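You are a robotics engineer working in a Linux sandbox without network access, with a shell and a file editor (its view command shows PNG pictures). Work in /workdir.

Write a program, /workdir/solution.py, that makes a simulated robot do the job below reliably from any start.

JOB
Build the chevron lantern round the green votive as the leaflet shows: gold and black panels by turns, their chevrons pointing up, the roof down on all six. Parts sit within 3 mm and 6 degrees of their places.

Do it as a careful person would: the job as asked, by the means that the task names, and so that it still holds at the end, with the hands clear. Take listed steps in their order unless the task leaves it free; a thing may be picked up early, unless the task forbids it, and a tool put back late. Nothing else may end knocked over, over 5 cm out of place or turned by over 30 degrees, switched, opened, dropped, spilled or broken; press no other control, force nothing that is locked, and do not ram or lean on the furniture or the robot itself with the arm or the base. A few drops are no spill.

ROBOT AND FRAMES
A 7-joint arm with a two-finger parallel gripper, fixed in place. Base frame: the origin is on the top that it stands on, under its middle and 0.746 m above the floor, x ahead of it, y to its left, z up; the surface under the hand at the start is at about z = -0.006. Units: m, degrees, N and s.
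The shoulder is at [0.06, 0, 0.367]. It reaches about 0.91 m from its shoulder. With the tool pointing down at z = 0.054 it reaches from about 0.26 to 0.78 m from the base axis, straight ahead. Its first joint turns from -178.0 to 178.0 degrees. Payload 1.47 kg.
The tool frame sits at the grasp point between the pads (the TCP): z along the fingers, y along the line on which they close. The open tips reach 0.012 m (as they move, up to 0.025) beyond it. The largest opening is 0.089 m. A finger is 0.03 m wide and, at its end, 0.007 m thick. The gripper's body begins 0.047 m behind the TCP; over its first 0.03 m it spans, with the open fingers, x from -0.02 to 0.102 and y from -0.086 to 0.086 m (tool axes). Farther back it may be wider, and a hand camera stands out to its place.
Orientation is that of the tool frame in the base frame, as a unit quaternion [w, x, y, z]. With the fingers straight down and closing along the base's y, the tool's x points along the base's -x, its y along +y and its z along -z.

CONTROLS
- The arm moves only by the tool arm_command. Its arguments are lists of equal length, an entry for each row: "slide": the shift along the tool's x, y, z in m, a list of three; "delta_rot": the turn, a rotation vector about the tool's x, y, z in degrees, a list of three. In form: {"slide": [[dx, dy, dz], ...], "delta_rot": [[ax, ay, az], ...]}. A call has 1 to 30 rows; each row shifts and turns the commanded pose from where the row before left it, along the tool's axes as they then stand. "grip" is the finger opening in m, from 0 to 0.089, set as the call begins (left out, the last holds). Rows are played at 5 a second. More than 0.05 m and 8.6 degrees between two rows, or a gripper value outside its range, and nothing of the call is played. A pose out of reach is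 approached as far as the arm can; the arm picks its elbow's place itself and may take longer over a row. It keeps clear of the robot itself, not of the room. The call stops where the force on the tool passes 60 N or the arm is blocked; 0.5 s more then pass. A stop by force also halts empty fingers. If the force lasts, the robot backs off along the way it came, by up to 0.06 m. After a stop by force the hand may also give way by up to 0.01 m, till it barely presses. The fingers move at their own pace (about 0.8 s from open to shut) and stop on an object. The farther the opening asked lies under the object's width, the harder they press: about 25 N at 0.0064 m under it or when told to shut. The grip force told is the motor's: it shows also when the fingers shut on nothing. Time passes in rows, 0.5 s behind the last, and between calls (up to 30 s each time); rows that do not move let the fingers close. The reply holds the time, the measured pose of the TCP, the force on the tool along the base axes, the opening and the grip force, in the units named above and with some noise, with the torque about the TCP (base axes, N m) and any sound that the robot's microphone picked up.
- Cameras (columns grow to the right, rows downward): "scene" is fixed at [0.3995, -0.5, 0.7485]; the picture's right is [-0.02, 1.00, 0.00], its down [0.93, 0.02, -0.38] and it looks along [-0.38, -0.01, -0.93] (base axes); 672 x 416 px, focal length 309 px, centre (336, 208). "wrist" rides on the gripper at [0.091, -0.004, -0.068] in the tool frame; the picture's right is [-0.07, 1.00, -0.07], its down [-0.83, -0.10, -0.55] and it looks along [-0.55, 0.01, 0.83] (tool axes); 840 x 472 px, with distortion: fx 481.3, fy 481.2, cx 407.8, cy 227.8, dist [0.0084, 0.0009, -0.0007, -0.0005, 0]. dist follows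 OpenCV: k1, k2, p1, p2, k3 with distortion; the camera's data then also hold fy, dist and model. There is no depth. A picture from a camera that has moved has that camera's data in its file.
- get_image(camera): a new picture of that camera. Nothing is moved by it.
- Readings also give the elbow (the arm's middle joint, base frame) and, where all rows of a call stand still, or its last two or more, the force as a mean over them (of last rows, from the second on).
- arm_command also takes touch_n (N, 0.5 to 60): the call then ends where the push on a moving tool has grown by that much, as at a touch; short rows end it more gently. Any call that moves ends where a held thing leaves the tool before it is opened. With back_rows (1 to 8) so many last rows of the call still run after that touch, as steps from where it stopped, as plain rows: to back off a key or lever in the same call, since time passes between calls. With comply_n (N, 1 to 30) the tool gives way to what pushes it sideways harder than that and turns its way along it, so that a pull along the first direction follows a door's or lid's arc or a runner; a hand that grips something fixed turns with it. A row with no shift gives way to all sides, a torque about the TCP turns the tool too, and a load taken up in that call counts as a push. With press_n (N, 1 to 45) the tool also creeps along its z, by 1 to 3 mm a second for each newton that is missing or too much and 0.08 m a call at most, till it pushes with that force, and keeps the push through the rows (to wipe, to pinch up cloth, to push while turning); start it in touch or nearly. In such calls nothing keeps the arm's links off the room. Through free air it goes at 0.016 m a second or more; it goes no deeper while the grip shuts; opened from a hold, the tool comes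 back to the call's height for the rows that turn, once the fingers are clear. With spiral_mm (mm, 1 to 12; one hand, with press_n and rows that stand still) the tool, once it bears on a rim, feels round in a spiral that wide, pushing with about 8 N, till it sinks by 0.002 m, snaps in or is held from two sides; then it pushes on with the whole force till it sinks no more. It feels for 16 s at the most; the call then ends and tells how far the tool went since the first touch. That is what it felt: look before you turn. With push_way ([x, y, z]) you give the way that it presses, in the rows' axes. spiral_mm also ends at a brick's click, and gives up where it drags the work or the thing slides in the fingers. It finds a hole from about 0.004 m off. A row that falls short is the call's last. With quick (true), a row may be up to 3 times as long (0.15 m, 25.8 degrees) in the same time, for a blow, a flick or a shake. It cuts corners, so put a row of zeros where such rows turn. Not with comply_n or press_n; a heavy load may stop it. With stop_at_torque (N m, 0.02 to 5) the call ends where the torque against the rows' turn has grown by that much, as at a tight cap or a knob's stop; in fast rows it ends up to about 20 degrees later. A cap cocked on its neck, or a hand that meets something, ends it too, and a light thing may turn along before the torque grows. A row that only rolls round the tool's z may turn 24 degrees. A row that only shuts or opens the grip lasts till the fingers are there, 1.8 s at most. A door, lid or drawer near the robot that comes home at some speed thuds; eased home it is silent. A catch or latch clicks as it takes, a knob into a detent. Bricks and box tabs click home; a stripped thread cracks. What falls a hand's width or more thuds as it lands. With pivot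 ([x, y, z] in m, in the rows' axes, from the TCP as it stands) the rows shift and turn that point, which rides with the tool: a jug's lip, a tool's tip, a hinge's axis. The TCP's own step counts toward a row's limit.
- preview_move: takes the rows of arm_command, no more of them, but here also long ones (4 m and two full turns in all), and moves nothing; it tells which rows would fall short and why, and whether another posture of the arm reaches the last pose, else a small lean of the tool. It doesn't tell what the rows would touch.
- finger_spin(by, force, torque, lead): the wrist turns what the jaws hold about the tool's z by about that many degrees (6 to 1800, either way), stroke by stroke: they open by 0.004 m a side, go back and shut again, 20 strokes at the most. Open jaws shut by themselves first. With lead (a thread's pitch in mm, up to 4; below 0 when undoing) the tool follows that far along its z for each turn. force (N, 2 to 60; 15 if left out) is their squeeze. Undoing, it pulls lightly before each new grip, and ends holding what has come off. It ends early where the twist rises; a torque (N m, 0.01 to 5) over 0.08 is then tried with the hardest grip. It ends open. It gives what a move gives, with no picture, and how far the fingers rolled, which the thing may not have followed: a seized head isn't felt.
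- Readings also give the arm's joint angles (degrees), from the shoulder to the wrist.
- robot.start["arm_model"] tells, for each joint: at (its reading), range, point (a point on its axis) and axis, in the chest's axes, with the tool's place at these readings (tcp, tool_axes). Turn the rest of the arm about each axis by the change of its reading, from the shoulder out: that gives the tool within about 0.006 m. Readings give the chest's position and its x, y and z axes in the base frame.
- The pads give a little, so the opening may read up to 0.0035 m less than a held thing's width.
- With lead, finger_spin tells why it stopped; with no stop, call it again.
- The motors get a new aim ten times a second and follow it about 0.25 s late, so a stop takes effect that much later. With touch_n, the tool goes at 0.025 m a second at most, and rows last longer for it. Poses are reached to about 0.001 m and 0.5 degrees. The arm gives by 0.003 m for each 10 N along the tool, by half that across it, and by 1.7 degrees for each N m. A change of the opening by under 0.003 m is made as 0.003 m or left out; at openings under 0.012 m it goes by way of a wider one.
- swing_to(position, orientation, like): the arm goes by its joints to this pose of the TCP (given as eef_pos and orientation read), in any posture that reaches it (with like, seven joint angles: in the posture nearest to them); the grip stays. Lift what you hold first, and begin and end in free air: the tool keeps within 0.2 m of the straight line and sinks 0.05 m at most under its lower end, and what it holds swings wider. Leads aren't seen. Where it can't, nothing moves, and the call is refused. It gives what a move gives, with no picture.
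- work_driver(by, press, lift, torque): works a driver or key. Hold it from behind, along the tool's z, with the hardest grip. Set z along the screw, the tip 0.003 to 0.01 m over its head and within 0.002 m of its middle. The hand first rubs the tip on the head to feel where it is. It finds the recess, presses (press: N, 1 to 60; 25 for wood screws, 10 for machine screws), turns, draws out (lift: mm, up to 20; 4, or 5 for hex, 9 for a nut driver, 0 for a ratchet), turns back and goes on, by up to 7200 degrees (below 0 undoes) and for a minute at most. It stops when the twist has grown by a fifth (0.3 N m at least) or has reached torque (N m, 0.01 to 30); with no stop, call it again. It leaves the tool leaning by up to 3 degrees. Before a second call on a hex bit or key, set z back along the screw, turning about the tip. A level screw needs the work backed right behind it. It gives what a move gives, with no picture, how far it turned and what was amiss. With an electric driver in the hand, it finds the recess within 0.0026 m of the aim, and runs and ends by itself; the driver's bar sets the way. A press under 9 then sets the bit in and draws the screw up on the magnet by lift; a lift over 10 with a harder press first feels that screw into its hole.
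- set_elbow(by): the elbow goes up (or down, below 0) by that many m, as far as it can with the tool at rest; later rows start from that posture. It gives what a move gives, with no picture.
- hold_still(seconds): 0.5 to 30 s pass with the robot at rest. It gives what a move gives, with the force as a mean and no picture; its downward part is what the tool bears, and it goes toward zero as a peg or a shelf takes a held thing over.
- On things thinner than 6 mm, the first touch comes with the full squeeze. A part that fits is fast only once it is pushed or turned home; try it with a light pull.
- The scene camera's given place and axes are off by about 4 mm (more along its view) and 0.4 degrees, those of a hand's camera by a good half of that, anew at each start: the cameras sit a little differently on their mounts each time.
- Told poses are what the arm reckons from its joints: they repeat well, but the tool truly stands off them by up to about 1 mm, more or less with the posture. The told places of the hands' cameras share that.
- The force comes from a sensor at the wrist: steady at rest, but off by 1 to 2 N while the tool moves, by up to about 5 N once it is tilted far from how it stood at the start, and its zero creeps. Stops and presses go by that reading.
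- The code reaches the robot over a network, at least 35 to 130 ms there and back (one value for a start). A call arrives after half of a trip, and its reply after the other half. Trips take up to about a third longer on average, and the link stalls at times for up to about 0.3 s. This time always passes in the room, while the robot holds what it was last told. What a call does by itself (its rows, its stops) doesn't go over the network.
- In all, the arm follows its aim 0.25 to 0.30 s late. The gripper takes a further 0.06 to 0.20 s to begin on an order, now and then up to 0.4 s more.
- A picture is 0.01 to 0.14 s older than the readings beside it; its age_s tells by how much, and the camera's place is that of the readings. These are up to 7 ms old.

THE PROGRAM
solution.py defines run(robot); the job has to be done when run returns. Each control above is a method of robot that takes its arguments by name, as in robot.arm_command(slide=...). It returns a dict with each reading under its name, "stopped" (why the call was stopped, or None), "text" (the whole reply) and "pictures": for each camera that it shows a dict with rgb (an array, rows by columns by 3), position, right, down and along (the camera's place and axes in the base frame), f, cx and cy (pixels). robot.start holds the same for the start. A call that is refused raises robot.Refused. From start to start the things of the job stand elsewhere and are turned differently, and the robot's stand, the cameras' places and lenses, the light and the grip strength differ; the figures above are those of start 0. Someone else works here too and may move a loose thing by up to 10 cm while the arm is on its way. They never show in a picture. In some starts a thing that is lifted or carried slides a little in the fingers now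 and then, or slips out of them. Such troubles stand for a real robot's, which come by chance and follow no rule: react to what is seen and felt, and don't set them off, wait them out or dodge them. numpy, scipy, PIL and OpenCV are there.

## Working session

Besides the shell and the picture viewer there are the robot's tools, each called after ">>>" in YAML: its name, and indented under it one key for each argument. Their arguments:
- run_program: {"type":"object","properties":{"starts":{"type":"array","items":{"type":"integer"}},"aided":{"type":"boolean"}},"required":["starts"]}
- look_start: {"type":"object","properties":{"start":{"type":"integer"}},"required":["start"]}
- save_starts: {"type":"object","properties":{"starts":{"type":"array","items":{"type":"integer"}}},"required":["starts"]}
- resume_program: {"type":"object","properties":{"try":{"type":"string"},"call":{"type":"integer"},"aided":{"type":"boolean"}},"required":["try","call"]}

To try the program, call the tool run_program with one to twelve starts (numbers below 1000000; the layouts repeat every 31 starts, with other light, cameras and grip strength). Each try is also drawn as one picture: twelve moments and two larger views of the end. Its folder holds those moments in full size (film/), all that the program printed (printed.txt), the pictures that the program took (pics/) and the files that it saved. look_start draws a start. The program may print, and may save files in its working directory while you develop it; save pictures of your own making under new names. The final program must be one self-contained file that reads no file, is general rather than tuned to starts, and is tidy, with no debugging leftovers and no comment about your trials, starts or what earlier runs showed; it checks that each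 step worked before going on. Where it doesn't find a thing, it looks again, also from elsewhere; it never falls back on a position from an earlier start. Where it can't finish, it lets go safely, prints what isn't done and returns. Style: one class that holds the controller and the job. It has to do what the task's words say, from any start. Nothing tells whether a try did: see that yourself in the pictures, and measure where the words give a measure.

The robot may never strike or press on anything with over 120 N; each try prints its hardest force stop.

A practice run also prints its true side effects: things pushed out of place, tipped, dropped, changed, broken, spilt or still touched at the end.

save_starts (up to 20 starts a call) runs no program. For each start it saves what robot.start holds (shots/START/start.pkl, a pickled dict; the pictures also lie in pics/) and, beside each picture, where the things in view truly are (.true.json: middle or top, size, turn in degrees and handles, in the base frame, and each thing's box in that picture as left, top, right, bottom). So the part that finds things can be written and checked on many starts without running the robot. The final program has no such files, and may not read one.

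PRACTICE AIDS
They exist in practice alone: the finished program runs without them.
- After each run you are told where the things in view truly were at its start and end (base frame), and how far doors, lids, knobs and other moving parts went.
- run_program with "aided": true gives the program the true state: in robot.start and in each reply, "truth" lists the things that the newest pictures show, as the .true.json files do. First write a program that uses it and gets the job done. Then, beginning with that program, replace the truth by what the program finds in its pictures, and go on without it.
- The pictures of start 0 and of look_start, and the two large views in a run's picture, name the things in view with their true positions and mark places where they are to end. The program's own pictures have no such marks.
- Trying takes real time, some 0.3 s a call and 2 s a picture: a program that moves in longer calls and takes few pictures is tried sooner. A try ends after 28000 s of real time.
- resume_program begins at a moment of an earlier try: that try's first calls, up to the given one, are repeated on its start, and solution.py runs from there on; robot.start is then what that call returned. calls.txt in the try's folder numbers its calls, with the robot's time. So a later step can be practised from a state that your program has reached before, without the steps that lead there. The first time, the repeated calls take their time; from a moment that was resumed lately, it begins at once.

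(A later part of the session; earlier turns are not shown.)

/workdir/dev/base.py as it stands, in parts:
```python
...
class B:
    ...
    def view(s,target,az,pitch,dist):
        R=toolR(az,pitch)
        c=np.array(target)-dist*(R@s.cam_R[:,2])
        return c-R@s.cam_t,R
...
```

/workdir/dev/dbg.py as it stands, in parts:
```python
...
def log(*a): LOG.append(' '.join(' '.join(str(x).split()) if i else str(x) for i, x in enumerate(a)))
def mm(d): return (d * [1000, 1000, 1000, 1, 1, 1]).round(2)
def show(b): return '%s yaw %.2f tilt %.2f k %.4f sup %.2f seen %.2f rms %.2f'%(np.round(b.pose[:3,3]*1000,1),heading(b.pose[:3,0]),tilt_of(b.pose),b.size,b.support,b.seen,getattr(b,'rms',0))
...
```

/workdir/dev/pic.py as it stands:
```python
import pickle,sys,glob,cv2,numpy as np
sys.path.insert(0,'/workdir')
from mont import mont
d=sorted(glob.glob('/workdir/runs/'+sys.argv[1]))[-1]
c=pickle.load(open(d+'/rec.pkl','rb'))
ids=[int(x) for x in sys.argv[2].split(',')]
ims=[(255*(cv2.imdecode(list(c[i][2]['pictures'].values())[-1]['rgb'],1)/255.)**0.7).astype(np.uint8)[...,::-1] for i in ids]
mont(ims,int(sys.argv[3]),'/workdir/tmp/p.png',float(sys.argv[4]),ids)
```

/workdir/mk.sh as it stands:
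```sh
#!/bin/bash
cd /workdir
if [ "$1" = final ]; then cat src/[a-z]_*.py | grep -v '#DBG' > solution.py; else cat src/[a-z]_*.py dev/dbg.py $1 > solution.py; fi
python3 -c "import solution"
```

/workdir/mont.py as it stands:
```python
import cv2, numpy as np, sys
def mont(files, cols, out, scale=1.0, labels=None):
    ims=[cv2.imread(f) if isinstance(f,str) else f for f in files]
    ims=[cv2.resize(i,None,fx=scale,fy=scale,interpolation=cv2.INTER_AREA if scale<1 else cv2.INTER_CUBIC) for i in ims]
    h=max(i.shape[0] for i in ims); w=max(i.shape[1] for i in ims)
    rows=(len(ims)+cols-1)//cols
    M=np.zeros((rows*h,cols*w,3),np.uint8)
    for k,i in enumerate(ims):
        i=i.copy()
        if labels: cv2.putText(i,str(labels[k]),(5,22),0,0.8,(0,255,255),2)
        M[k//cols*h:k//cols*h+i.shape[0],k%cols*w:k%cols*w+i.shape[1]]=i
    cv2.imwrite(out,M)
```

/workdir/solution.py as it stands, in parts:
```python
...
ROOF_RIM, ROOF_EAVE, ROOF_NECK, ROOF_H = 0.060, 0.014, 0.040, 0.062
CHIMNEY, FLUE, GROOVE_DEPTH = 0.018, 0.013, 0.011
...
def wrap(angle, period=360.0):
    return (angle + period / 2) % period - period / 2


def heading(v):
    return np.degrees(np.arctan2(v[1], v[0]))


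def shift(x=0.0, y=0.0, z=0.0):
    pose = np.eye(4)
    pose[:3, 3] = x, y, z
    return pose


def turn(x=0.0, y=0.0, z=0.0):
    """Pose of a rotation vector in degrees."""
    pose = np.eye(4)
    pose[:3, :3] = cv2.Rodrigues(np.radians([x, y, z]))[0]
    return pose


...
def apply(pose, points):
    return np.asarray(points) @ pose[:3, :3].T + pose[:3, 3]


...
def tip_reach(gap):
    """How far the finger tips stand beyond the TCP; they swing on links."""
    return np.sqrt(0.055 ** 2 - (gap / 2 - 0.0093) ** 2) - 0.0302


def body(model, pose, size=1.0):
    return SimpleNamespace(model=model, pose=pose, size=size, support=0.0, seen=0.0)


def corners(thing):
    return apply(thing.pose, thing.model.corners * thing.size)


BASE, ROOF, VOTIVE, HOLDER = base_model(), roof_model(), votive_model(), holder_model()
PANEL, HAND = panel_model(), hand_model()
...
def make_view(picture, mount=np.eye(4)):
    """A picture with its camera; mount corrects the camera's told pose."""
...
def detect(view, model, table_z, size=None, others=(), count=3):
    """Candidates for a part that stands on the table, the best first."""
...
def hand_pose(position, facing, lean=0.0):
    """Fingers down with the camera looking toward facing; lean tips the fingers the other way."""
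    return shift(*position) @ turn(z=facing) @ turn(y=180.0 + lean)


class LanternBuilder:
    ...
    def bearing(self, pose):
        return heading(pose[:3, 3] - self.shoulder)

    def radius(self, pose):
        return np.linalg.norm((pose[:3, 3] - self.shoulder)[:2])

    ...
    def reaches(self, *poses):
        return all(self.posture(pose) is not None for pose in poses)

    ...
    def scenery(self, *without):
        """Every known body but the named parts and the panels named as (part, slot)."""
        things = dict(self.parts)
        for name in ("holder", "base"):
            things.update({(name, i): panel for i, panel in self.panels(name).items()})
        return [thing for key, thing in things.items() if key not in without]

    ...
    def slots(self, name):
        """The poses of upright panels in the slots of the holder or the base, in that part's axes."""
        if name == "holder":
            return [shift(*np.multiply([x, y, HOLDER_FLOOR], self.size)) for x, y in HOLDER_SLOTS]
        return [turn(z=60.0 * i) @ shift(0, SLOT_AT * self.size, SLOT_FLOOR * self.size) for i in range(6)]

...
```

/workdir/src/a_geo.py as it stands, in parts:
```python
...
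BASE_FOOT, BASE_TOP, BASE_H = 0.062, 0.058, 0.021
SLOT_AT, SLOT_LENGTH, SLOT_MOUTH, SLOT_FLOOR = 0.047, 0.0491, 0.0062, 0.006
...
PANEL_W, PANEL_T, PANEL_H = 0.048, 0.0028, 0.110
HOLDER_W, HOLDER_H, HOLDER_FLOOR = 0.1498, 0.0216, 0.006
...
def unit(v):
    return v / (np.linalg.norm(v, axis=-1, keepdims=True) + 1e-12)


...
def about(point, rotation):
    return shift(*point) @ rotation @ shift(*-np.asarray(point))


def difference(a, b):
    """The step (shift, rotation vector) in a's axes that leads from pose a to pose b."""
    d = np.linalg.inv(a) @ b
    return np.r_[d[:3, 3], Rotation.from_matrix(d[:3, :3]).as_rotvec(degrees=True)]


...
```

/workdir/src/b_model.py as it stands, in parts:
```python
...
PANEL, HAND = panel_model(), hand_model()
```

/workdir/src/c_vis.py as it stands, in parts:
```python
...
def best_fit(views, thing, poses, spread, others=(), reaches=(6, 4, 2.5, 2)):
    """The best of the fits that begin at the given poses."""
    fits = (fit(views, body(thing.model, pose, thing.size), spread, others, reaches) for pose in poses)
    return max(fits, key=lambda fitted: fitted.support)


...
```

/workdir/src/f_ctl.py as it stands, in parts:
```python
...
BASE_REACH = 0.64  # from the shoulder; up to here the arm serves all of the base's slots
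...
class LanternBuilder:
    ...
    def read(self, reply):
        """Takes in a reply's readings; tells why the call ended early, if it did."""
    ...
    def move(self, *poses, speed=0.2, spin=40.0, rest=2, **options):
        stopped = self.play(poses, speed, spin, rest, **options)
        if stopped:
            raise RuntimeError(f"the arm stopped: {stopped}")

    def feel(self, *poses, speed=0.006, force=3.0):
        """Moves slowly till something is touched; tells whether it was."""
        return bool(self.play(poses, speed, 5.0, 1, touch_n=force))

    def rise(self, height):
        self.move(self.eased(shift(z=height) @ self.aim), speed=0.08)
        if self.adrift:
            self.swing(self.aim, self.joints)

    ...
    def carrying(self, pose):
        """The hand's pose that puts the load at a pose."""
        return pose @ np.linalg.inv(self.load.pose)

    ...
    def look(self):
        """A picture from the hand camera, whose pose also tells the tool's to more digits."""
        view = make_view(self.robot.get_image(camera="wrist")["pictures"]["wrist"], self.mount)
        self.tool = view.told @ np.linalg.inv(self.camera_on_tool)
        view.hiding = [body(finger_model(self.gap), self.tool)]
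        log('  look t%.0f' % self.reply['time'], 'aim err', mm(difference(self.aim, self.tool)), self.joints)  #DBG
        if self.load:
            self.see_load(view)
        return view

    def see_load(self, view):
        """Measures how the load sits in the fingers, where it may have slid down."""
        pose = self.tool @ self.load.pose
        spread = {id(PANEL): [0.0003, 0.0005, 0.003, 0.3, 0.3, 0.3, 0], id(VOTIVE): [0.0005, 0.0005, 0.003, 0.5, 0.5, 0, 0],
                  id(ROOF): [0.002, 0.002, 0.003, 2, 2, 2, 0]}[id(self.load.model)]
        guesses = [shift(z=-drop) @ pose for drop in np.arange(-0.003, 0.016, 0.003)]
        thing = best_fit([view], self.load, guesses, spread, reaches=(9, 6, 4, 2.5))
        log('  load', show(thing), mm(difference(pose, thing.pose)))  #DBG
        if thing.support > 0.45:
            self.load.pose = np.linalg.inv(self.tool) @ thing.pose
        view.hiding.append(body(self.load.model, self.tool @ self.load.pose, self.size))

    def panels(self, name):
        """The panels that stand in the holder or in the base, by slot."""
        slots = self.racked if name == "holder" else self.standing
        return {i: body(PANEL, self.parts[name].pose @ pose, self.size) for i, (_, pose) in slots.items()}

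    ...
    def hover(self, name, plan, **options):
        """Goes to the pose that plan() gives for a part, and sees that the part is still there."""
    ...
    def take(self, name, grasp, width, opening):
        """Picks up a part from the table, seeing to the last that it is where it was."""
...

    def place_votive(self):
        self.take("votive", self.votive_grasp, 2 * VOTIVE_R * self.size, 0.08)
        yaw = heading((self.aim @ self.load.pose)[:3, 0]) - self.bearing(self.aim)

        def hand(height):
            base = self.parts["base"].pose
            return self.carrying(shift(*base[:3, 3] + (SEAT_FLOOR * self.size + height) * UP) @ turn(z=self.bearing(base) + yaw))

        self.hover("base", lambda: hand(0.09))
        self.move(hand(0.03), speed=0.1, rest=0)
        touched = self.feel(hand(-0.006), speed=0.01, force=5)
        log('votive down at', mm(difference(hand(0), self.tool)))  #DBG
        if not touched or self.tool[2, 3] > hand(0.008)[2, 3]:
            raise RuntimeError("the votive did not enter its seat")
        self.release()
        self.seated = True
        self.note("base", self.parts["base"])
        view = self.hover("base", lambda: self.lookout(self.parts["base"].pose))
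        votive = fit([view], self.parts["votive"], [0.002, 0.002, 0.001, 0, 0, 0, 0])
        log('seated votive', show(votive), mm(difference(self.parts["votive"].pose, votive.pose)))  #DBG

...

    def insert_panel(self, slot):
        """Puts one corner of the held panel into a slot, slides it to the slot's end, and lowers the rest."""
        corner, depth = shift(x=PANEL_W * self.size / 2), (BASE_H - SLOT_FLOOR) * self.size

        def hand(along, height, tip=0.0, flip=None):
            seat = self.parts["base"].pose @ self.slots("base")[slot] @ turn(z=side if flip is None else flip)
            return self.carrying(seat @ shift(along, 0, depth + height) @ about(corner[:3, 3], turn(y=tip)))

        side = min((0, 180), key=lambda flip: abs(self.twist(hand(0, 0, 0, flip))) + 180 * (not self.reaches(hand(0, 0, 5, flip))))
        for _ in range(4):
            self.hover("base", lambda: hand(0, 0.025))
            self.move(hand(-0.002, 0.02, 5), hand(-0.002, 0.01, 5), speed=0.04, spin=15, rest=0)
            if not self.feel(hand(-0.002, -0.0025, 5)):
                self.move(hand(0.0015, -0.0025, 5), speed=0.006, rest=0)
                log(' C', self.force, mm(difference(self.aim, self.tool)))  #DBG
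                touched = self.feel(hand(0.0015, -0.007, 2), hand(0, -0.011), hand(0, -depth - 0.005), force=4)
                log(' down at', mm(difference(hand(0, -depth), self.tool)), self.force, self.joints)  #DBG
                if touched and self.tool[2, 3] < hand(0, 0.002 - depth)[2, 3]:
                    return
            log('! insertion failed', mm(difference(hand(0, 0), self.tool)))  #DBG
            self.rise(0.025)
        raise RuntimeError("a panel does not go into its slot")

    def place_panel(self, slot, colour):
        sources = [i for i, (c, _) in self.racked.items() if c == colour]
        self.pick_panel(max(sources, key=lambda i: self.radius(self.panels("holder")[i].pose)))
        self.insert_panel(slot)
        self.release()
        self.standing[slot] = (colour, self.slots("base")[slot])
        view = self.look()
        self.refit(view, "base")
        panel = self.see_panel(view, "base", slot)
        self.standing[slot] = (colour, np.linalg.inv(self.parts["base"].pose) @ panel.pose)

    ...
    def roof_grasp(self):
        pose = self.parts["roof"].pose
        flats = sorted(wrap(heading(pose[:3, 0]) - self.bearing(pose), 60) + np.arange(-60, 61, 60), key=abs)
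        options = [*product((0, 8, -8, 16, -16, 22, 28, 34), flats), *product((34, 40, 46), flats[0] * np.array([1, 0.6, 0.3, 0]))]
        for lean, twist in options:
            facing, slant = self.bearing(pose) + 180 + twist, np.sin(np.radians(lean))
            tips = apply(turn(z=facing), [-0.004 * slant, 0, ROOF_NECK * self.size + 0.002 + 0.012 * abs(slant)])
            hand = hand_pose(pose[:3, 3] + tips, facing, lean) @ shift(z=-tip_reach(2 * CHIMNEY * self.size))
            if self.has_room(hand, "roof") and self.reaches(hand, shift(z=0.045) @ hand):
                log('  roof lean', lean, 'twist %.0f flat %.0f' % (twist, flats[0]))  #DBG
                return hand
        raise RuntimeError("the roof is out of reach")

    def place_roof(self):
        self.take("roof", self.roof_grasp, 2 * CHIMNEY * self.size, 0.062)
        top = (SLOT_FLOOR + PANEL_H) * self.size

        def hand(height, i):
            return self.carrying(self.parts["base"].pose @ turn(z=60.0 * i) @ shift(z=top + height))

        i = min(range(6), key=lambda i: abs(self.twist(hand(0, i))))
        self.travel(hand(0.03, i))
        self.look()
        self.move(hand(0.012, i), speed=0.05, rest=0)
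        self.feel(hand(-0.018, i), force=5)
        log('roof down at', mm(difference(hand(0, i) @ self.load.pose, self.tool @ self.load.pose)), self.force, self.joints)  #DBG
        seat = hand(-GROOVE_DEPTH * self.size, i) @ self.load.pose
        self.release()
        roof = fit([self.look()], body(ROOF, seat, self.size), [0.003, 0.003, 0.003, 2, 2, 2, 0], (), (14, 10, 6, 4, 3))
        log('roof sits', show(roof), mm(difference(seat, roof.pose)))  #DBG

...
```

```bash
cd /workdir && for s in 10 18 8; do echo == $s; grep -E 'load|down at|^!|clasp' runs/014_start$s/log.txt | cut -c1-150 | head -16; done
```

```text
== 10
clasp gap 0.0583 want 0.0587 [ 0.2 -0.5 0.3] [-0.18 0.02 -0.14 -0.01 0.21 -0.12] [ 14.8 55.2 -13.7 83. 16.4 43.5 -9.4]
  load [532.2 299.3 98.8] yaw 27.93 tilt 0.74 k 1.0557 sup 0.65 seen 0.47 rms 0.57 [-0.45 0.34 1.03 0.07 0.62 -0. ]
votive down at [ 1.16 0.02 -1.78 0.15 -0.12 0.03]
clasp gap 0.0031 want 0.0030 [ 0.2 -0.4 0.3] [ 0.03 0.16 0.13 -0.07 0.14 0.15] [ 46.4 16.6 -1.2 137.5 0.5 26. 45.1]
  load [513.1 343.3 46. ] yaw 24.77 tilt 0.35 k 1.0557 sup 0.86 seen 0.56 rms 0.56 [ 0.09 -0.67 0.57 -0.19 0.12 0.37]
 down at [ 0.58 0.08 0.1 -0.01 0.01 0. ] [-0.2 -0.8 0.7] [ 39.4 35.9 -2.4 104.6 2.3 39.3 11.8]
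clasp gap 0.0031 want 0.0030 [-0.2 0. 0.2] [ 0.02 -0.04 0.17 -0.2 0.1 0.14] [ 38.7 6.8 -6.3 152.4 1.4 20.9 31.5]
  load [504.5 257.7 45.4] yaw -35.72 tilt 0.32 k 1.0557 sup 0.82 seen 0.56 rms 0.58 [ 0.13 -0.23 0.36 -0.13 0.14 -0.1 ]
 down at [ 0.57 -0.17 0.2 -0.01 -0.22 0.04] [-0.1 -0.3 0.3] [ 37.1 28.2 -6.9 118.2 5.6 33.9 62.1]
clasp gap 0.0031 want 0.0030 [ 0.2 -0.2 0.5] [-0.1 -0.08 -0.12 -0.13 0.05 0. ] [ 42. -3.4 -1.2 165.7 -0.3 17.8 41.2]
  load [583.1 295.3 45.4] yaw 84.10 tilt 0.34 k 1.0557 sup 0.82 seen 0.57 rms 0.55 [ 0.12 -0.08 -0.03 -0.16 0.12 -0.04]
 down at [ 0.11 0.41 0.13 0.21 -0.05 0.07] [-0.4 -0.5 0.9] [ 34.5 41.1 -6.2 95.3 6.1 44. -58.9]
clasp gap 0.0031 want 0.0030 [ 0. -0.3 0.2] [-0.33 0.12 -0.3 0.2 -0.07 -0.22] [ 53.8 11.5 -13.6 145.7 7.3 23.2 33.7]
  load [483.5 304.1 35.5] yaw 84.15 tilt 0.19 k 1.0557 sup 0.66 seen 0.57 rms 0.65 [ 0.08 0.26 -9.86 0.11 0.05 -0.13]
 down at [ 0.6 -0.14 4.6 0.1 -0.35 -0.07] [-0.1 -0.3 -0.3] [ 49.9 29.3 -14.6 115.9 11.6 36.5 -57.1]
! insertion failed [ 0.62 -0.11 20.43 0.1 -0.35 -0.07]
== 18
clasp gap 0.0528 want 0.0528 [0.5 0.3 0.3] [ 0.54 -0.26 -0.2 0.01 0.11 0.01] [11.4 67.3 3.9 59.3 -4.5 53.4 2. ]
  load [617.9 341.5 96.4] yaw 17.66 tilt 0.24 k 0.9491 sup 0.74 seen 0.49 rms 0.47 [-0.02 0.67 -1.64 0.01 0.08 -0. ]
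votive down at [ 0.07 0.28 -0.05 -0.1 -0.11 0.23]
clasp gap 0.0028 want 0.0027 [ 0.1 -0.1 0.2] [-0.3 -0.06 0.42 -0.01 0.22 0.05] [ 37.3 28.7 11.1 120.5 -10.5 31.5 59.4]
  load [609.7 386.3 44.6] yaw 9.41 tilt 0.30 k 0.9491 sup 0.99 seen 0.55 rms 0.35 [ 0.08 0.01 -0.23 -0.07 0.11 -0.13]
 down at [ 0.46 0.02 0.73 0.13 -0.09 0.01] [ 0.1 -0.4 0.6] [28.9 56.6 9.3 69.9 -9.4 54. 29.9]
clasp gap 0.0028 want 0.0027 [0. 0.1 0.2] [-0.17 0.21 0.02 -0.15 -0.11 -0.17] [ 25.8 25.9 7.7 124.9 -6.8 29.8 41.9]
  load [583.9 312.6 46. ] yaw -50.45 tilt 0.24 k 0.9491 sup 0.98 seen 0.55 rms 0.36 [ 0.13 -0.44 1.4 -0.19 0.1 -0.02]
 down at [ 0.28 -0.29 -1.22 0.02 0.22 -0.04] [-0.1 0. 0.5] [29.9 43.9 1.3 92.4 -1.6 43.6 82.1]
clasp gap 0.0028 want 0.0027 [ 0.1 -0.3 0.3] [-0.02 -0.26 0.14 -0.11 -0.09 -0.06] [ 29.1 18.5 9.9 137.6 -7.6 24.5 48.8]
  load [661.1 325.6 30. ] yaw 69.38 tilt 0.72 k 0.9491 sup 0.61 seen 0.57 rms 0.72 [ 0.06 -0.79 -14.07 -0.65 0.04 -0.13]
 down at [-0.4 0.33 4.97 -0.12 0.08 0.03] [ 1.2 -1. 0.3] [ 20.1 59.4 14.1 63.6 -13.9 58.8 -35.1]
! insertion failed [-0.38 0.46 19.21 -0.12 0.08 0.03]
  load [658.3 325.9 48.2] yaw 69.60 tilt 0.63 k 0.9491 sup 0.88 seen 0.57 rms 0.45 [ 0.04 0.66 3.62 0.37 0.03 -0.09]
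 down at [-0.51 -0.27 5.58 -0.1 -0.06 -0.07] [ 0. -0.3 -0.1] [ 20.3 59.5 13.9 64.2 -14.2 57.9 -34.9]
! insertion failed [-0.5 -0.22 19.82 -0.1 -0.06 -0.07]
== 8
clasp gap 0.0532 want 0.0533 [0.2 0.4 0.3] [ 0.23 0.08 -0.26 0.03 -0.1 0.1 ] [-9.2 50.8 3.9 91.5 -4.8 37.9 3.1]
  load [515.5 16.6 94.6] yaw 7.87 tilt 0.30 k 0.9594 sup 0.69 seen 0.58 rms 0.57 [0.51 0.03 0.09 0.01 0.02 0. ]
votive down at [ 0.19 -0.23 -0.37 0.01 -0.13 0.09]
clasp gap 0.0028 want 0.0027 [0.1 0.3 0. ] [-0.29 0.11 0.21 0.08 -0.16 -0.02] [-14.6 1.5 30.4 164.6 -2.7 14.2 44.6]
  load [502.7 59. 41.1] yaw 17.80 tilt 0.20 k 0.9594 sup 0.80 seen 0.54 rms 0.63 [ 0.03 -0.15 -0.43 -0.08 0.09 0.26]
 down at [ 0.43 0.11 1. -0.17 0.05 0.06] [0.4 0. 0.3] [ -8.6 21.9 15.1 133.4 -12.8 26. -0.2]
clasp gap 0.0028 want 0.0027 [0.3 0. 0.1] [ 0.34 -0.23 0.38 -0.09 0.16 -0.02] [-15.7 -7.9 16.9 175.7 10.2 12.1 17.2]
  load [486.2 -15.9 41.1] yaw -42.44 tilt 0.46 k 0.9594 sup 0.90 seen 0.54 rms 0.58 [ 0.08 -0.04 -0.22 -0.22 0.12 0.26]
 down at [ 0.5 -0.1 0.29 -0.01 0.07 -0.1 ] [ 0.1 -0.1 0.6] [-18.9 19.1 15.2 138. -12.9 23.7 50.4]
clasp gap 0.0028 want 0.0027 [ 0.1 -0.2 0.3] [-0.2 -0.18 -0.19 -0.09 0.13 0.07] [ -1.3 -11. 23.3 174.9 28.6 24.7 20.7]
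  load [560.1 6.5 36.9] yaw 77.52 tilt 0.18 k 0.9594 sup 0.70 seen 0.66 rms 0.68 [ 0.05 -0.17 -3.78 -0.25 0.07 0.14]
 down at [ 1.24 0.66 4.35 0.26 -0.12 -0.15] [-0.5 0. 2.8] [ -4.7 30.1 8.3 117.3 -22.4 38.1 -56.4]
! insertion failed [ 3.7 0.7 18.53 0.26 -0.12 -0.15]
  load [560.1 5.6 32. ] yaw 77.43 tilt 0.32 k 0.9594 sup 0.74 seen 0.67 rms 0.63 [ 0.02 -0.08 -8.65 -0.08 0.03 0.03]
 down at [ 1.1 0.1 5.14 -0.21 -0.03 -0.06] [ 0.3 -0.1 0.1] [ -5.3 28.8 8.9 117.8 -22.4 38.6 -56.4]
! insertion failed [ 3.55 0.16 19.32 -0.21 -0.03 -0.06]
```

```bash
cd /workdir && cat > dev/t6.py <<'E'
import pickle,sys,json
sys.path.insert(0,'/workdir')
from solution import *
import solution
for i in (2,4,5,6,10,12,13,16,18,22,24,25,26,15,17,19):
    s=pickle.load(open(f'shots/{i}/start.pkl','rb'))
    b=LanternBuilder(SimpleNamespace(start=s))
    t=json.load(open(f'shots/{i}/pics/000_scene.true.json'))['things']+json.load(open(f'shots/{i}/pics/000_wrist.true.json'))['things']
    T={x['name']:x for x in t}; r=T['lantern roof']; k=r['size'][0]/0.13856; z=r['foot_top_z'][0]
    b.size,b.table_z=k,z
    b.parts['roof']=body(ROOF,shift(*r['centre'][:2],z)@turn(z=r['yaw']),k)
    b.parts['base']=body(BASE,shift(*T['lantern base']['centre'][:2],z)@turn(z=T['lantern base']['yaw']),k) if 'lantern base' in T else detect(make_view(s['pictures']['scene']),BASE,z,k)[0]
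    b.standing={j:('g',p) for j,p in enumerate(b.slots('base'))}
    pose=b.parts['roof'].pose
    flat=wrap(heading(pose[:3, 0]) - b.bearing(pose), 60); out=[]
    for twist in (flat,flat/2,0):
        for lean in sorted(range(-20,52,2),key=abs):
            facing, slant = b.bearing(pose) + 180 + twist, np.sin(np.radians(lean))
            tips = apply(turn(z=facing), [-0.004 * slant, 0, ROOF_NECK * k + 0.002 + 0.012 * abs(slant)])
            hand = hand_pose(pose[:3, 3] + tips, facing, lean) @ shift(z=-tip_reach(2 * CHIMNEY * k))
            if b.reaches(hand):
                points = apply(np.linalg.inv(hand), np.vstack([corners(thing) for thing in b.scenery('roof')]))
                out.append('tw %.0f lean %d room %s'%(twist,lean,[int(1000*(points @ planes[:, :3].T + planes[:, 3]).max(axis=1).min()) for planes in HAND.solids])); break
        else: out.append('none')
    print(i,'%.3f'%b.radius(pose),out)
E
python3 dev/t6.py
```

```text
2 0.786 ['tw 30 lean 20 room [39, 64, 64, 18]', 'tw 15 lean 18 room [57, 82, 82, 34]', 'tw 0 lean 18 room [63, 88, 88, 40]']
4 0.834 ['tw -16 lean 34 room [24, 49, 49, 21]', 'tw -8 lean 34 room [31, 56, 56, 9]', 'tw 0 lean 32 room [41, 66, 66, 18]']
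5 0.833 ['tw 1 lean 32 room [27, 52, 52, 5]', 'tw 1 lean 32 room [27, 52, 52, 4]', 'tw 0 lean 32 room [28, 53, 53, 5]']
6 0.830 ['tw -24 lean 36 room [111, 136, 136, 88]', 'tw -12 lean 32 room [142, 167, 167, 119]', 'tw 0 lean 30 room [158, 183, 183, 135]']
10 0.791 ['tw -19 lean 20 room [127, 152, 152, 104]', 'tw -9 lean 18 room [129, 154, 154, 106]', 'tw 0 lean 18 room [122, 147, 147, 99]']
12 0.826 ['tw 28 lean 36 room [63, 88, 88, 60]', 'tw 14 lean 30 room [97, 122, 122, 74]', 'tw 0 lean 30 room [108, 133, 133, 85]']
13 0.823 ['tw -18 lean 30 room [141, 166, 166, 118]', 'tw -9 lean 28 room [135, 160, 160, 112]', 'tw 0 lean 28 room [114, 139, 139, 97]']
16 0.838 ['tw -28 lean 42 room [113, 138, 138, 90]', 'tw -14 lean 36 room [145, 170, 170, 122]', 'tw 0 lean 34 room [151, 176, 176, 128]']
18 0.845 ['tw -28 lean 48 room [34, 59, 59, 11]', 'tw -14 lean 38 room [61, 86, 86, 38]', 'tw 0 lean 36 room [59, 84, 84, 36]']
22 0.770 ['tw 13 lean 14 room [34, 59, 59, 43]', 'tw 6 lean 14 room [45, 70, 70, 42]', 'tw 0 lean 14 room [55, 80, 80, 32]']
24 0.844 ['tw -12 lean 38 room [74, 99, 99, 51]', 'tw -6 lean 38 room [78, 103, 103, 55]', 'tw 0 lean 36 room [87, 112, 112, 64]']
25 0.781 ['tw 18 lean 18 room [135, 160, 160, 112]', 'tw 9 lean 16 room [142, 167, 167, 119]', 'tw 0 lean 16 room [140, 165, 165, 117]']
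26 0.791 ['tw -2 lean 18 room [53, 78, 78, 30]', 'tw -1 lean 18 room [52, 77, 77, 29]', 'tw 0 lean 18 room [52, 77, 77, 29]']
15 0.218 ['tw 8 lean -2 room [76, 74, 74, 76]', 'tw 4 lean -2 room [77, 65, 65, 68]', 'tw 0 lean -2 room [73, 57, 52, 71]']
17 0.259 ['tw -22 lean 0 room [89, 12, 32, 66]', 'tw -11 lean 0 room [90, 21, 32, 75]', 'tw 0 lean 0 room [93, 26, 32, 80]']
19 0.197 ['tw 22 lean -8 room [50, 86, 86, 88]', 'tw 11 lean -8 room [45, 81, 81, 83]', 'tw 0 lean -8 room [35, 71, 71, 73]']
```

```bash
cd /workdir && python3 - <<'E'
s=open('src/f_ctl.py').read()
a=s.index('        if self.load:\n            self.see_load(view)'); b=s.index('    def panels(self, name):')
s=s[:a]+'''        if self.load:
            if self.load.model is not PANEL:
                self.see_load(view)
            view.hiding.append(body(self.load.model, self.tool @ self.load.pose, self.size))
        return view

    def see_load(self, view):
        """Measures how the votive or the roof sits in the fingers, where it may have slid or turned."""
        pose, turns = self.tool @ self.load.pose, np.arange(0, self.load.model.period or 1, 6)
        guesses = [shift(z=-drop) @ pose @ turn(z=wrap(yaw, 60)) for drop in np.arange(0, 0.016, 0.005) for yaw in turns]
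        spread = [0.002, 0.002, 0.003, 2, 2, 3, 0] if self.load.model is ROOF else [0.0003, 0.0003, 0.003, 0.3, 0.3, 0, 0]
        thing = best_fit([view], self.load, guesses, spread, reaches=(14, 9, 6, 4, 2.5))
        log('  load', show(thing), mm(difference(pose, thing.pose)))  #DBG
        if thing.support > 0.5:
            self.load.pose = np.linalg.inv(self.tool) @ thing.pose

'''+s[b:]
a=s.index('    def insert_panel(self, slot):'); b=s.index('    def place_panel(self, slot, colour):')
s=s[:a]+'''    def insert_panel(self, slot):
        """Puts the held panel into a slot of the base, one corner first.

        Tipped, and set back along the slot, the panel sinks till its lower edge meets the slot's
        rear end. That touch tells its height. It then slides forward, straightens and goes down.
        """
        corner, depth = [PANEL_W * self.size / 2, 0, 0], (BASE_H - SLOT_FLOOR) * self.size

        def hand(along, height, tip=0.0, flip=None):
            seat = self.parts["base"].pose @ self.slots("base")[slot] @ turn(z=side if flip is None else flip)
            return self.carrying(seat @ shift(along, 0, depth + height) @ about(corner, turn(y=tip)))

        side = min((0, 180), key=lambda flip: abs(self.twist(hand(0, 0, 0, flip))) + 180 * (not self.reaches(hand(0, 0, 5, flip))))
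        for play in (0.0025, 0.0025, 0.004, 0.006):
            self.hover("base", lambda: hand(0, 0.03))
            self.move(hand(-play, 0.025, 5), hand(-play, 0.015, 5), speed=0.04, spin=15, rest=0)
            if self.feel(hand(-play, -0.008, 5), force=2.5):
                slid = self.tool[2, 3] - hand(-play, -0.004 * self.size, 5)[2, 3]
                log(' slid %.1f' % (slid * 1000), self.force)  #DBG
                self.load.pose = self.load.pose @ shift(z=-slid)
                self.move(hand(-play, -0.0025, 5), hand(play - 0.0012, -0.0025, 5), speed=0.006, rest=0)
                touched = self.feel(hand(play - 0.0012, -0.007, 2), hand(play - 0.0025, -0.011),
                                    hand(play - 0.0025, -depth - 0.008), force=4)
                log(' down at', mm(difference(hand(0, -depth), self.tool)), self.force, self.joints)  #DBG
                if touched and self.tool[2, 3] < hand(0, 0.002 - depth)[2, 3]:
                    return
                self.load.pose = self.load.pose @ shift(z=slid)
            log('! insertion failed', mm(difference(hand(0, 0), self.tool)))  #DBG
            self.rise(0.025)
        raise RuntimeError("a panel does not go into its slot")

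'''+s[b:]
s=s.replace('''            raise RuntimeError("the votive did not enter its seat")
''','''            raise RuntimeError("the votive did not enter its seat")
        self.draw_base_near()
''')
s=s.replace('''    def place_votive(self):''','''    def draw_base_near(self):
        """Slides a base at the edge of the arm's reach a little closer, by the votive in its seat."""
        base, holder = self.parts["base"], self.parts["holder"]
        for distance in np.arange(min(self.radius(base.pose) - BASE_REACH, 0.035), 0.005, -0.005):
            pull = apply(turn(z=self.bearing(base.pose)), [-distance, 0, 0])
            centre = apply(np.linalg.inv(holder.pose), base.pose[:3, 3] + pull)[:2] / self.size
            if np.linalg.norm(np.maximum(np.abs(centre) - HOLDER_W / 2, 0)) > 1.25 * BASE_FOOT:
                lifted = shift(z=0.002) @ self.aim
                self.move(lifted, shift(*pull + 0.002 * unit(pull)) @ lifted, shift(*pull) @ lifted, shift(*pull) @ self.aim, speed=0.015)
                base.pose = shift(*pull) @ base.pose
                log('pulled', distance, self.force)  #DBG
                return

    def place_votive(self):''')
s=s.replace("options = [*product((0, 8, -8, 16, -16, 22, 28, 34), flats), *product((34, 40, 46), flats[0] * np.array([1, 0.6, 0.3, 0]))]",
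"options = [*product(sorted(range(-20, 41, 4), key=abs), flats), *product((40, 44, 48), flats[0] * np.array([0.6, 0.3, 0]))]")
s=s.replace('''        self.take("roof", self.roof_grasp, 2 * CHIMNEY * self.size, 0.062)
''','''        self.take("roof", self.roof_grasp, 2 * CHIMNEY * self.size, 0.062)
        self.look()
''')
open('src/f_ctl.py','w').write(s)
E
./mk.sh
```

```text
(no output)
```

>>> run_program:
  starts: [8,10,18,5]
  aided: true

```text
start 8: the program ran to its end; ended at 275 s after 148 calls; force stops 0; side effects: lantern panel3 is still touched; picture: runs/015_start8/film.png
truly, at the start (base frame, m): green votive middle [0.664, -0.062, 0.027], turned -147.0 degrees; gold chevron panel middle [0.343, 0.086, 0.055], turned -27.0 degrees; black chevron panel middle [0.319, 0.039, 0.055], turned -27.0 degrees; gold chevron panel middle [0.251, 0.073, 0.055], turned -27.0 degrees; black chevron panel middle [0.228, 0.026, 0.055], turned -27.0 degrees; gold chevron panel middle [0.296, -0.008, 0.055], turned -27.0 degrees; black chevron panel middle [0.274, 0.12, 0.055], turned -27.0 degrees; lantern roof middle [0.751, 0.078, 0.026], turned -44.0 degrees; lantern base middle [0.517, 0.016, 0.007], turned -43.0 degrees; panel holder middle [0.284, 0.054, 0.007], turned -27.0 degrees; lantern leaflet middle [0.504, 0.363, 0.126], turned -15.0 degrees
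truly, at the end (base frame, m): green votive middle [0.517, 0.017, 0.036], turned -135.0 degrees; gold chevron panel middle [0.503, 0.061, 0.055], turned 17.0 degrees; black chevron panel middle [0.473, 0.026, 0.055], turned 77.0 degrees; gold chevron panel middle [0.559, 0.007, 0.055], turned 77.0 degrees; black chevron panel middle [0.496, 0.103, 0.304], turned 13.0 degrees; gold chevron panel middle [0.487, -0.014, 0.055], turned -43.0 degrees; black chevron panel middle [0.529, -0.025, 0.055], turned 17.0 degrees; lantern roof middle [0.751, 0.078, 0.026], turned -44.0 degrees; lantern base middle [0.517, 0.017, 0.007], turned -43.0 degrees; lantern leaflet middle [0.504, 0.363, 0.126], turned -15.0 degrees; panel holder middle [0.284, 0.054, 0.007], turned -27.0 degrees
RuntimeError: the base cannot be located

start 10: the program ran to its end; ended at 269 s after 143 calls; force stops 0; side effects: none; picture: runs/015_start10/film.png
truly, at the start (base frame, m): green votive middle [0.693, 0.047, 0.032], turned -165.0 degrees; gold chevron panel middle [0.278, 0.191, 0.062], turned 0.0 degrees; black chevron panel middle [0.278, 0.249, 0.062], turned 0.0 degrees; gold chevron panel middle [0.362, 0.307, 0.062], turned 0.0 degrees; black chevron panel middle [0.278, 0.307, 0.062], turned 0.0 degrees; gold chevron panel middle [0.362, 0.191, 0.062], turned 0.0 degrees; black chevron panel middle [0.362, 0.249, 0.062], turned 0.0 degrees; lantern roof middle [0.772, 0.344, 0.03], turned 7.0 degrees; pump stem middle [0.073, 0.362, 0.076], turned -34.0 degrees; panel holder middle [0.32, 0.247, 0.009], turned 0.0 degrees; lantern leaflet middle [0.52, 0.548, 0.139], turned -1.0 degrees; pump holder middle [0.099, 0.345, 0.027], turned -34.0 degrees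; lantern base middle [0.533, 0.299, 0.009], turned -36.0 degrees
truly, at the end (base frame, m): green votive middle [0.534, 0.299, 0.041], turned -138.0 degrees; gold chevron panel middle [0.581, 0.294, 0.062], turned 84.0 degrees; black chevron panel middle [0.562, 0.34, 0.062], turned -36.0 degrees; gold chevron panel middle [0.512, 0.346, 0.062], turned 24.0 degrees; black chevron panel middle [0.554, 0.253, 0.062], turned 24.0 degrees; gold chevron panel middle [0.503, 0.258, 0.062], turned -36.0 degrees; black chevron panel middle [0.482, 0.303, 0.062], turned 84.0 degrees; lantern roof middle [0.775, 0.34, 0.03], turned 5.0 degrees; lantern base middle [0.533, 0.299, 0.009], turned -36.0 degrees; lantern leaflet middle [0.52, 0.548, 0.139], turned -1.0 degrees
RuntimeError: a part slipped out of the fingers

start 18: the program ran to its end; ended at 120 s after 71 calls; force stops 0; side effects: lantern panel4 is still touched; picture: runs/015_start18/film.png
truly, at the start (base frame, m): green votive middle [0.73, 0.16, 0.03], turned 85.0 degrees; gold chevron panel middle [0.389, 0.271, 0.057], turned -4.0 degrees; black chevron panel middle [0.392, 0.323, 0.057], turned -4.0 degrees; gold chevron panel middle [0.464, 0.266, 0.057], turned -4.0 degrees; black chevron panel middle [0.471, 0.375, 0.057], turned 176.0 degrees; gold chevron panel middle [0.396, 0.379, 0.057], turned -4.0 degrees; black chevron panel middle [0.468, 0.318, 0.057], turned 176.0 degrees; lantern roof middle [0.824, 0.36, 0.029], turned -3.0 degrees; panel holder middle [0.43, 0.323, 0.01], turned -4.0 degrees
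truly, at the end (base frame, m): green votive middle [0.61, 0.335, 0.038], turned 103.0 degrees; gold chevron panel middle [0.389, 0.271, 0.057], turned -4.0 degrees; black chevron panel middle [0.392, 0.323, 0.057], turned -4.0 degrees; gold chevron panel middle [0.464, 0.266, 0.057], turned -4.0 degrees; black chevron panel middle [0.471, 0.375, 0.057], turned 176.0 degrees; gold chevron panel middle [0.611, 0.38, 0.093], turned 9.0 degrees; black chevron panel middle [0.468, 0.318, 0.057], turned 176.0 degrees; lantern base middle [0.61, 0.335, 0.009], turned 9.0 degrees; panel holder middle [0.43, 0.323, 0.01], turned -4.0 degrees; lantern leaflet middle [0.647, 0.657, 0.133], turned 12.0 degrees; pump stem middle [0.229, 0.381, 0.075], turned 3.0 degrees; pump holder middle [0.199, 0.378, 0.027], turned 3.0 degrees
RuntimeError: a panel does not go into its slot

start 5: the program ran to its end; ended at 346 s after 193 calls; force stops 0; side effects: none; picture: runs/015_start5/film.png
truly, at the start (base frame, m): green votive middle [0.541, 0.497, 0.032], turned 108.0 degrees; gold chevron panel middle [0.178, 0.447, 0.063], turned 24.0 degrees; black chevron panel middle [0.257, 0.481, 0.063], turned 24.0 degrees; gold chevron panel middle [0.304, 0.373, 0.063], turned 24.0 degrees; black chevron panel middle [0.28, 0.427, 0.063], turned 24.0 degrees; gold chevron panel middle [0.202, 0.393, 0.063], turned 24.0 degrees; black chevron panel middle [0.225, 0.339, 0.063], turned 24.0 degrees; lantern roof middle [0.517, 0.696, 0.031], turned 178.0 degrees; pump stem middle [-0.044, 0.449, 0.076], turned 58.0 degrees; panel holder middle [0.242, 0.408, 0.01], turned 24.0 degrees; pump head middle [0.048, 0.338, 0.009], turned 32.0 degrees; pump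 stem middle [-0.078, 0.394, 0.076], turned 58.0 degrees; pump holder middle [-0.061, 0.421, 0.027], turned 58.0 degrees; lantern base middle [0.391, 0.583, 0.009], turned 68.0 degrees; lantern leaflet middle [0.109, 0.78, 0.13], turned 36.0 degrees
truly, at the end (base frame, m): green votive middle [0.377, 0.559, 0.042], turned 122.0 degrees; lantern roof middle [0.377, 0.56, 0.144], turned -172.0 degrees; lantern base middle [0.378, 0.56, 0.009], turned 68.0 degrees; panel holder middle [0.242, 0.408, 0.01], turned 24.0 degrees; lantern leaflet middle [0.109, 0.78, 0.13], turned 36.0 degrees
```

```bash
cd /workdir; python3 dev/ev.py 4
```

```text
015_start10 t269 BAD vot r1.0 h-0.5 t0 | roof r245.4 h-110.7 t0 y-19 | g1 b1 g1 b1 g2 b2
       ! lost 269.2 [0.7647 0.3419 0.2048] stopped in row 4: the held thing left the tool; the commanded pose is now the measured one
       ! setback t269 place_roof a part slipped out of the fingers
           raise RuntimeError("a part slipped out of the fingers")
       RuntimeError: a part slipped out of the fingers
015_start18 t120 BAD vot r0.0 h0.5 t0 | roof r215.5 h-99.0 t0 y-12 | b!(r218 h6 t3) b!(r143 h6 t3) g!(r230 h6 t3) g!(r161 h6 t3) g!(r45 h41 t3) b!(r145 h6 t3)
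       ! insertion failed [ 7.85 -0.89 -19.62 -0.03 -3.8 0.05]
       ! insertion failed [ 8.83 -0.23 -19.74 -0.12 -4.15 -0.09]
       ! insertion failed [ 8.82 -0.51 -19.97 -0.24 -4.16 -0.11]
       ! insertion failed [ 9.31 -1.5 -20.08 -0.01 -4.14 -0.01]
       ! setback t120 place_panel a panel does not go into its slot
           raise RuntimeError("a panel does not go into its slot")
       RuntimeError: a panel does not go into its slot
015_start5 t346 OK  vot r1.4 h0.4 t0 | roof r1.0 h-0.2 t0 y0 | g0 b0 g0 b0 g0 b0
       ! not there roof
       ! not there roof
       ! not there roof
       ! not there roof
       ! setback t286 place_roof the roof cannot be located
       ! not there roof
       ! not there roof
       ! not there roof
015_start8 t275 BAD vot r0.0 h-0.6 t0 | roof r241.8 h-100.5 t0 y-1 | g2 b2 g2 b!(r89 h253 t46) g2 b0
       ! not there votive
       ! not there base
       ! not there base
       ! not there base
       ! not there base
       ! setback t275 place_panel the base cannot be located
           raise RuntimeError(f"the {name} cannot be located")
       RuntimeError: the base cannot be located
```

```bash
cd /workdir && echo == 18; grep -v '^  look' runs/015_start18/log.txt | grep -A16 '^pulled' | cut -c1-150; echo == 8;  grep -v '^  look' runs/015_start8/log.txt | grep -B2 -A1 '^! not' | cut -c1-150 | head -14; echo == 5;  grep -v '^  look' runs/015_start5/log.txt | grep -B2 '^! not' | cut -c1-150 | head -7;  grep -v '^  look' runs/015_start5/log.txt | tail -12 | cut -c1-170; grep -h slid runs/015*/log.txt | cut -c1-11 | tr '\n' ' '
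```

```text
== 18
pulled 0.01438853967786713 [ 2.2 1.6 -2. ]
#33 wrist
  refit base [609. 336.9 -0.6] yaw 9.15 tilt 0.00 k 0.9496 sup 1.00 seen 0.93 rms 0.17 moved [ 3.49 2.28 -0.23 0. 0. -0.57]
seated votive [608.1 336.6 7.8] yaw 9.15 tilt 0.00 k 0.9496 sup 0.78 seen 1.00 rms 0.56 [-0.94 -0.09 -0.16 0. 0. -0. ]
#35 wrist
  refit holder [429.1 323.2 -0.8] yaw 176.60 tilt 0.00 k 0.9496 sup 1.00 seen 0.38 rms 0.21 moved [-0.64 1.09 0.43 0. 0. 0. ]
   panel holder 3 sup 0.91 seen 0.81 [-0.51 0.11 0.01 2.55 -0. -0.04]
pick 3 gold lean 0 yellow 0.51
#37 wrist
   panel holder 3 sup 0.81 seen 0.74 [-0.69 0.01 0.04 2.54 -0.01 0.03]
clasp gap 0.0028 want 0.0027 [-0.1 -0.1 0.1] [-0.42 -0.14 0. -0.03 -0.11 0.11] [ 36.3 28.8 12. 120.3 -10.7 32. 59.6]
#41 wrist
  refit base [609.3 336.2 -0.3] yaw 9.16 tilt 0.00 k 0.9496 sup 1.00 seen 0.69 rms 0.14 moved [ 0.23 -0.72 0.27 0. 0. 0.01]
 slid 19.7 [0.1 0.1 1.1]
 down at [ 7.87 -0.89 -14.11 -0.03 -3.8 0.05] [-2.7 -0.6 2.3] [28. 56.6 10.9 63.1 -8.3 64.6 29.2]
! insertion failed [ 7.85 -0.89 -19.62 -0.03 -3.8 0.05]
#49 wrist
== 8
#19 wrist
  refit votive [662.7 -63.6 -3.2] yaw 0.00 tilt 0.00 k 0.9581 sup 0.02 seen 1.00 rms 0.60 moved [-0.46 -0.37 0. 0. 0. 0. ]
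! not there votive
#21 wrist
--
#126 wrist
  refit base [516.5 16.7 -3.1] yaw 17.42 tilt 0.00 k 0.9581 sup 1.00 seen 0.11 rms 0.19 moved [ 0.21 -0.41 -0.07 0. 0. 0.14]
! not there base
#128 wrist
--
#132 wrist
  refit base [516.6 17.2 -2.6] yaw 16.85 tilt 0.00 k 0.9581 sup 0.99 seen 0.11 rms 0.20 moved [ 0.49 -0.19 0.38 0. 0. -0.42]
! not there base
#134 wrist
== 5
#132 wrist
  refit roof [517.2 695.8 -2.5] yaw 57.89 tilt 0.00 k 1.0790 sup 0.65 seen 0.84 rms 0.48 moved [-1.08 -0.16 0.53 0. 0. -0.02]
! not there roof
--
#138 wrist
  refit roof [517.2 695.7 -2.6] yaw -2.10 tilt 0.00 k 1.0790 sup 0.66 seen 0.85 rms 0.46 moved [ 0.43 -1.29 0.35 0. 0. -0.01]
! not there roof
  refit roof [517.4 695.9 -2.7] yaw 57.91 tilt 0.00 k 1.0790 sup 0.67 seen 0.85 rms 0.47 moved [-0.78 -1. 0.26 0. 0. -0.02]
  roof lean 32 twist 1 flat 1
#182 wrist
  refit roof [517.3 695.7 -2.3] yaw 57.90 tilt 0.00 k 1.0790 sup 0.67 seen 0.73 rms 0.47 moved [-0.18 -0.02 0.4 0. 0. -0. ]
clasp gap 0.0384 want 0.0388 [-1.1 0.6 -0.1] [ 0.5 -0.39 0.07 -0.07 -0.02 0.05] [58.4 81.4 -4.1 41.5 8.1 25.3 -5.2]
#185 wrist
  load [517.1 695.2 17. ] yaw 57.82 tilt 0.15 k 1.0790 sup 0.70 seen 0.62 rms 0.47 [ 0.14 0.26 -0.24 0.13 0.17 -0.02]
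#187 wrist
  load [378.2 559.1 147. ] yaw 67.59 tilt 0.95 k 1.0790 sup 0.81 seen 0.63 rms 0.40 [ 0.38 -0.08 -6.25 -0.08 -1.11 -0.04]
roof down at [ 0.18 0.04 -13.18 0.06 -0.1 0.18] [-0.9 0.3 0.7] [ 54.7 28.5 6.8 116.9 14.2 4.1 -22.1]
#193 wrist
roof sits [377.4 559.4 109.6] yaw 68.03 tilt 0.15 k 1.0790 sup 0.73 seen 0.84 rms 0.42 [-0.18 0.04 -1.61 0.08 0.13 0.11]
 slid -0.9   slid 2.3 [  slid -1.0   slid 6.5 [  slid -0.6   slid -0.8   slid 19.7   slid 19.9   slid 19.7   slid 19.9   slid 5.9 [  slid 23.8   slid -1.0   slid -0.8   slid -0.9   slid 5.2 [  slid -1.0   slid -0.7   slid -0.8   slid -0.1   slid -1.1  
```

```bash
cd /workdir && python3 - <<'E'
import pickle
c=pickle.load(open('runs/015_start18/rec.pkl','rb'))
for i in range(38,48):
    n,k,o=c[i]
    if 'time' in o: print(i,n,len(k.get('slide',[])),k.get('touch_n'),o['time'],o['eef_pos'],o['force'],o['torque'],(o['stopped'] or '')[:60],[(t['centre'],t['tilt']) for t in o['truth'] if 'panel' in t['name'] and t['centre'][0]>0.55])
E
python3 dev/pic.py 015_start18 41,49 2 0.8
```

```text
38 arm_command 2 None 72.5 [0.3944, 0.3777, 0.1014] [-0.1, -0.1, 0.1] [-0.02, -0.03, 0.0]  []
39 arm_command 5 None 74.1 [0.395, 0.3775, 0.126] [0.0, 0.2, -0.3] [-0.04, 0.0, 0.01]  []
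40 arm_command 14 None 77.5 [0.6016, 0.381, 0.1452] [0.0, -0.1, -0.4] [0.01, -0.01, -0.01]  [([0.603, 0.38, 0.081], 1)]
42 arm_command 4 None 78.9 [0.6081, 0.3817, 0.1337] [0.1, 0.2, 2.4] [-0.04, 0.05, 0.0]  [([0.604, 0.379, 0.069], 4)]
43 arm_command 21 2.5 80.2 [0.6079, 0.3817, 0.1337] [0.1, 0.1, 1.1] [-0.01, 0.05, 0.0] stopped in row 4: the force on the tool changed by as much a [([0.604, 0.379, 0.069], 4)]
44 arm_command 7 None 82.2 [0.6122, 0.3823, 0.1359] [-1.8, -0.4, 1.1] [-0.09, 0.16, -0.01]  [([0.608, 0.38, 0.072], 5)]
45 arm_command 24 4 83.8 [0.6095, 0.3824, 0.1357] [-2.7, -0.6, 2.3] [-0.1, 0.27, 0.0] stopped in row 5: the force on the tool changed by as much a [([0.607, 0.38, 0.072], 3)]
46 arm_command 4 None 85.2 [0.611, 0.3817, 0.1589] [0.1, 0.0, -0.4] [-0.01, 0.0, -0.01]  [([0.609, 0.379, 0.094], 3)]
47 swing_to 0 None 86.0 [0.611, 0.3816, 0.1586] [0.0, -0.2, -0.4] [0.02, 0.0, 0.0]  [([0.608, 0.379, 0.094], 3)]
```

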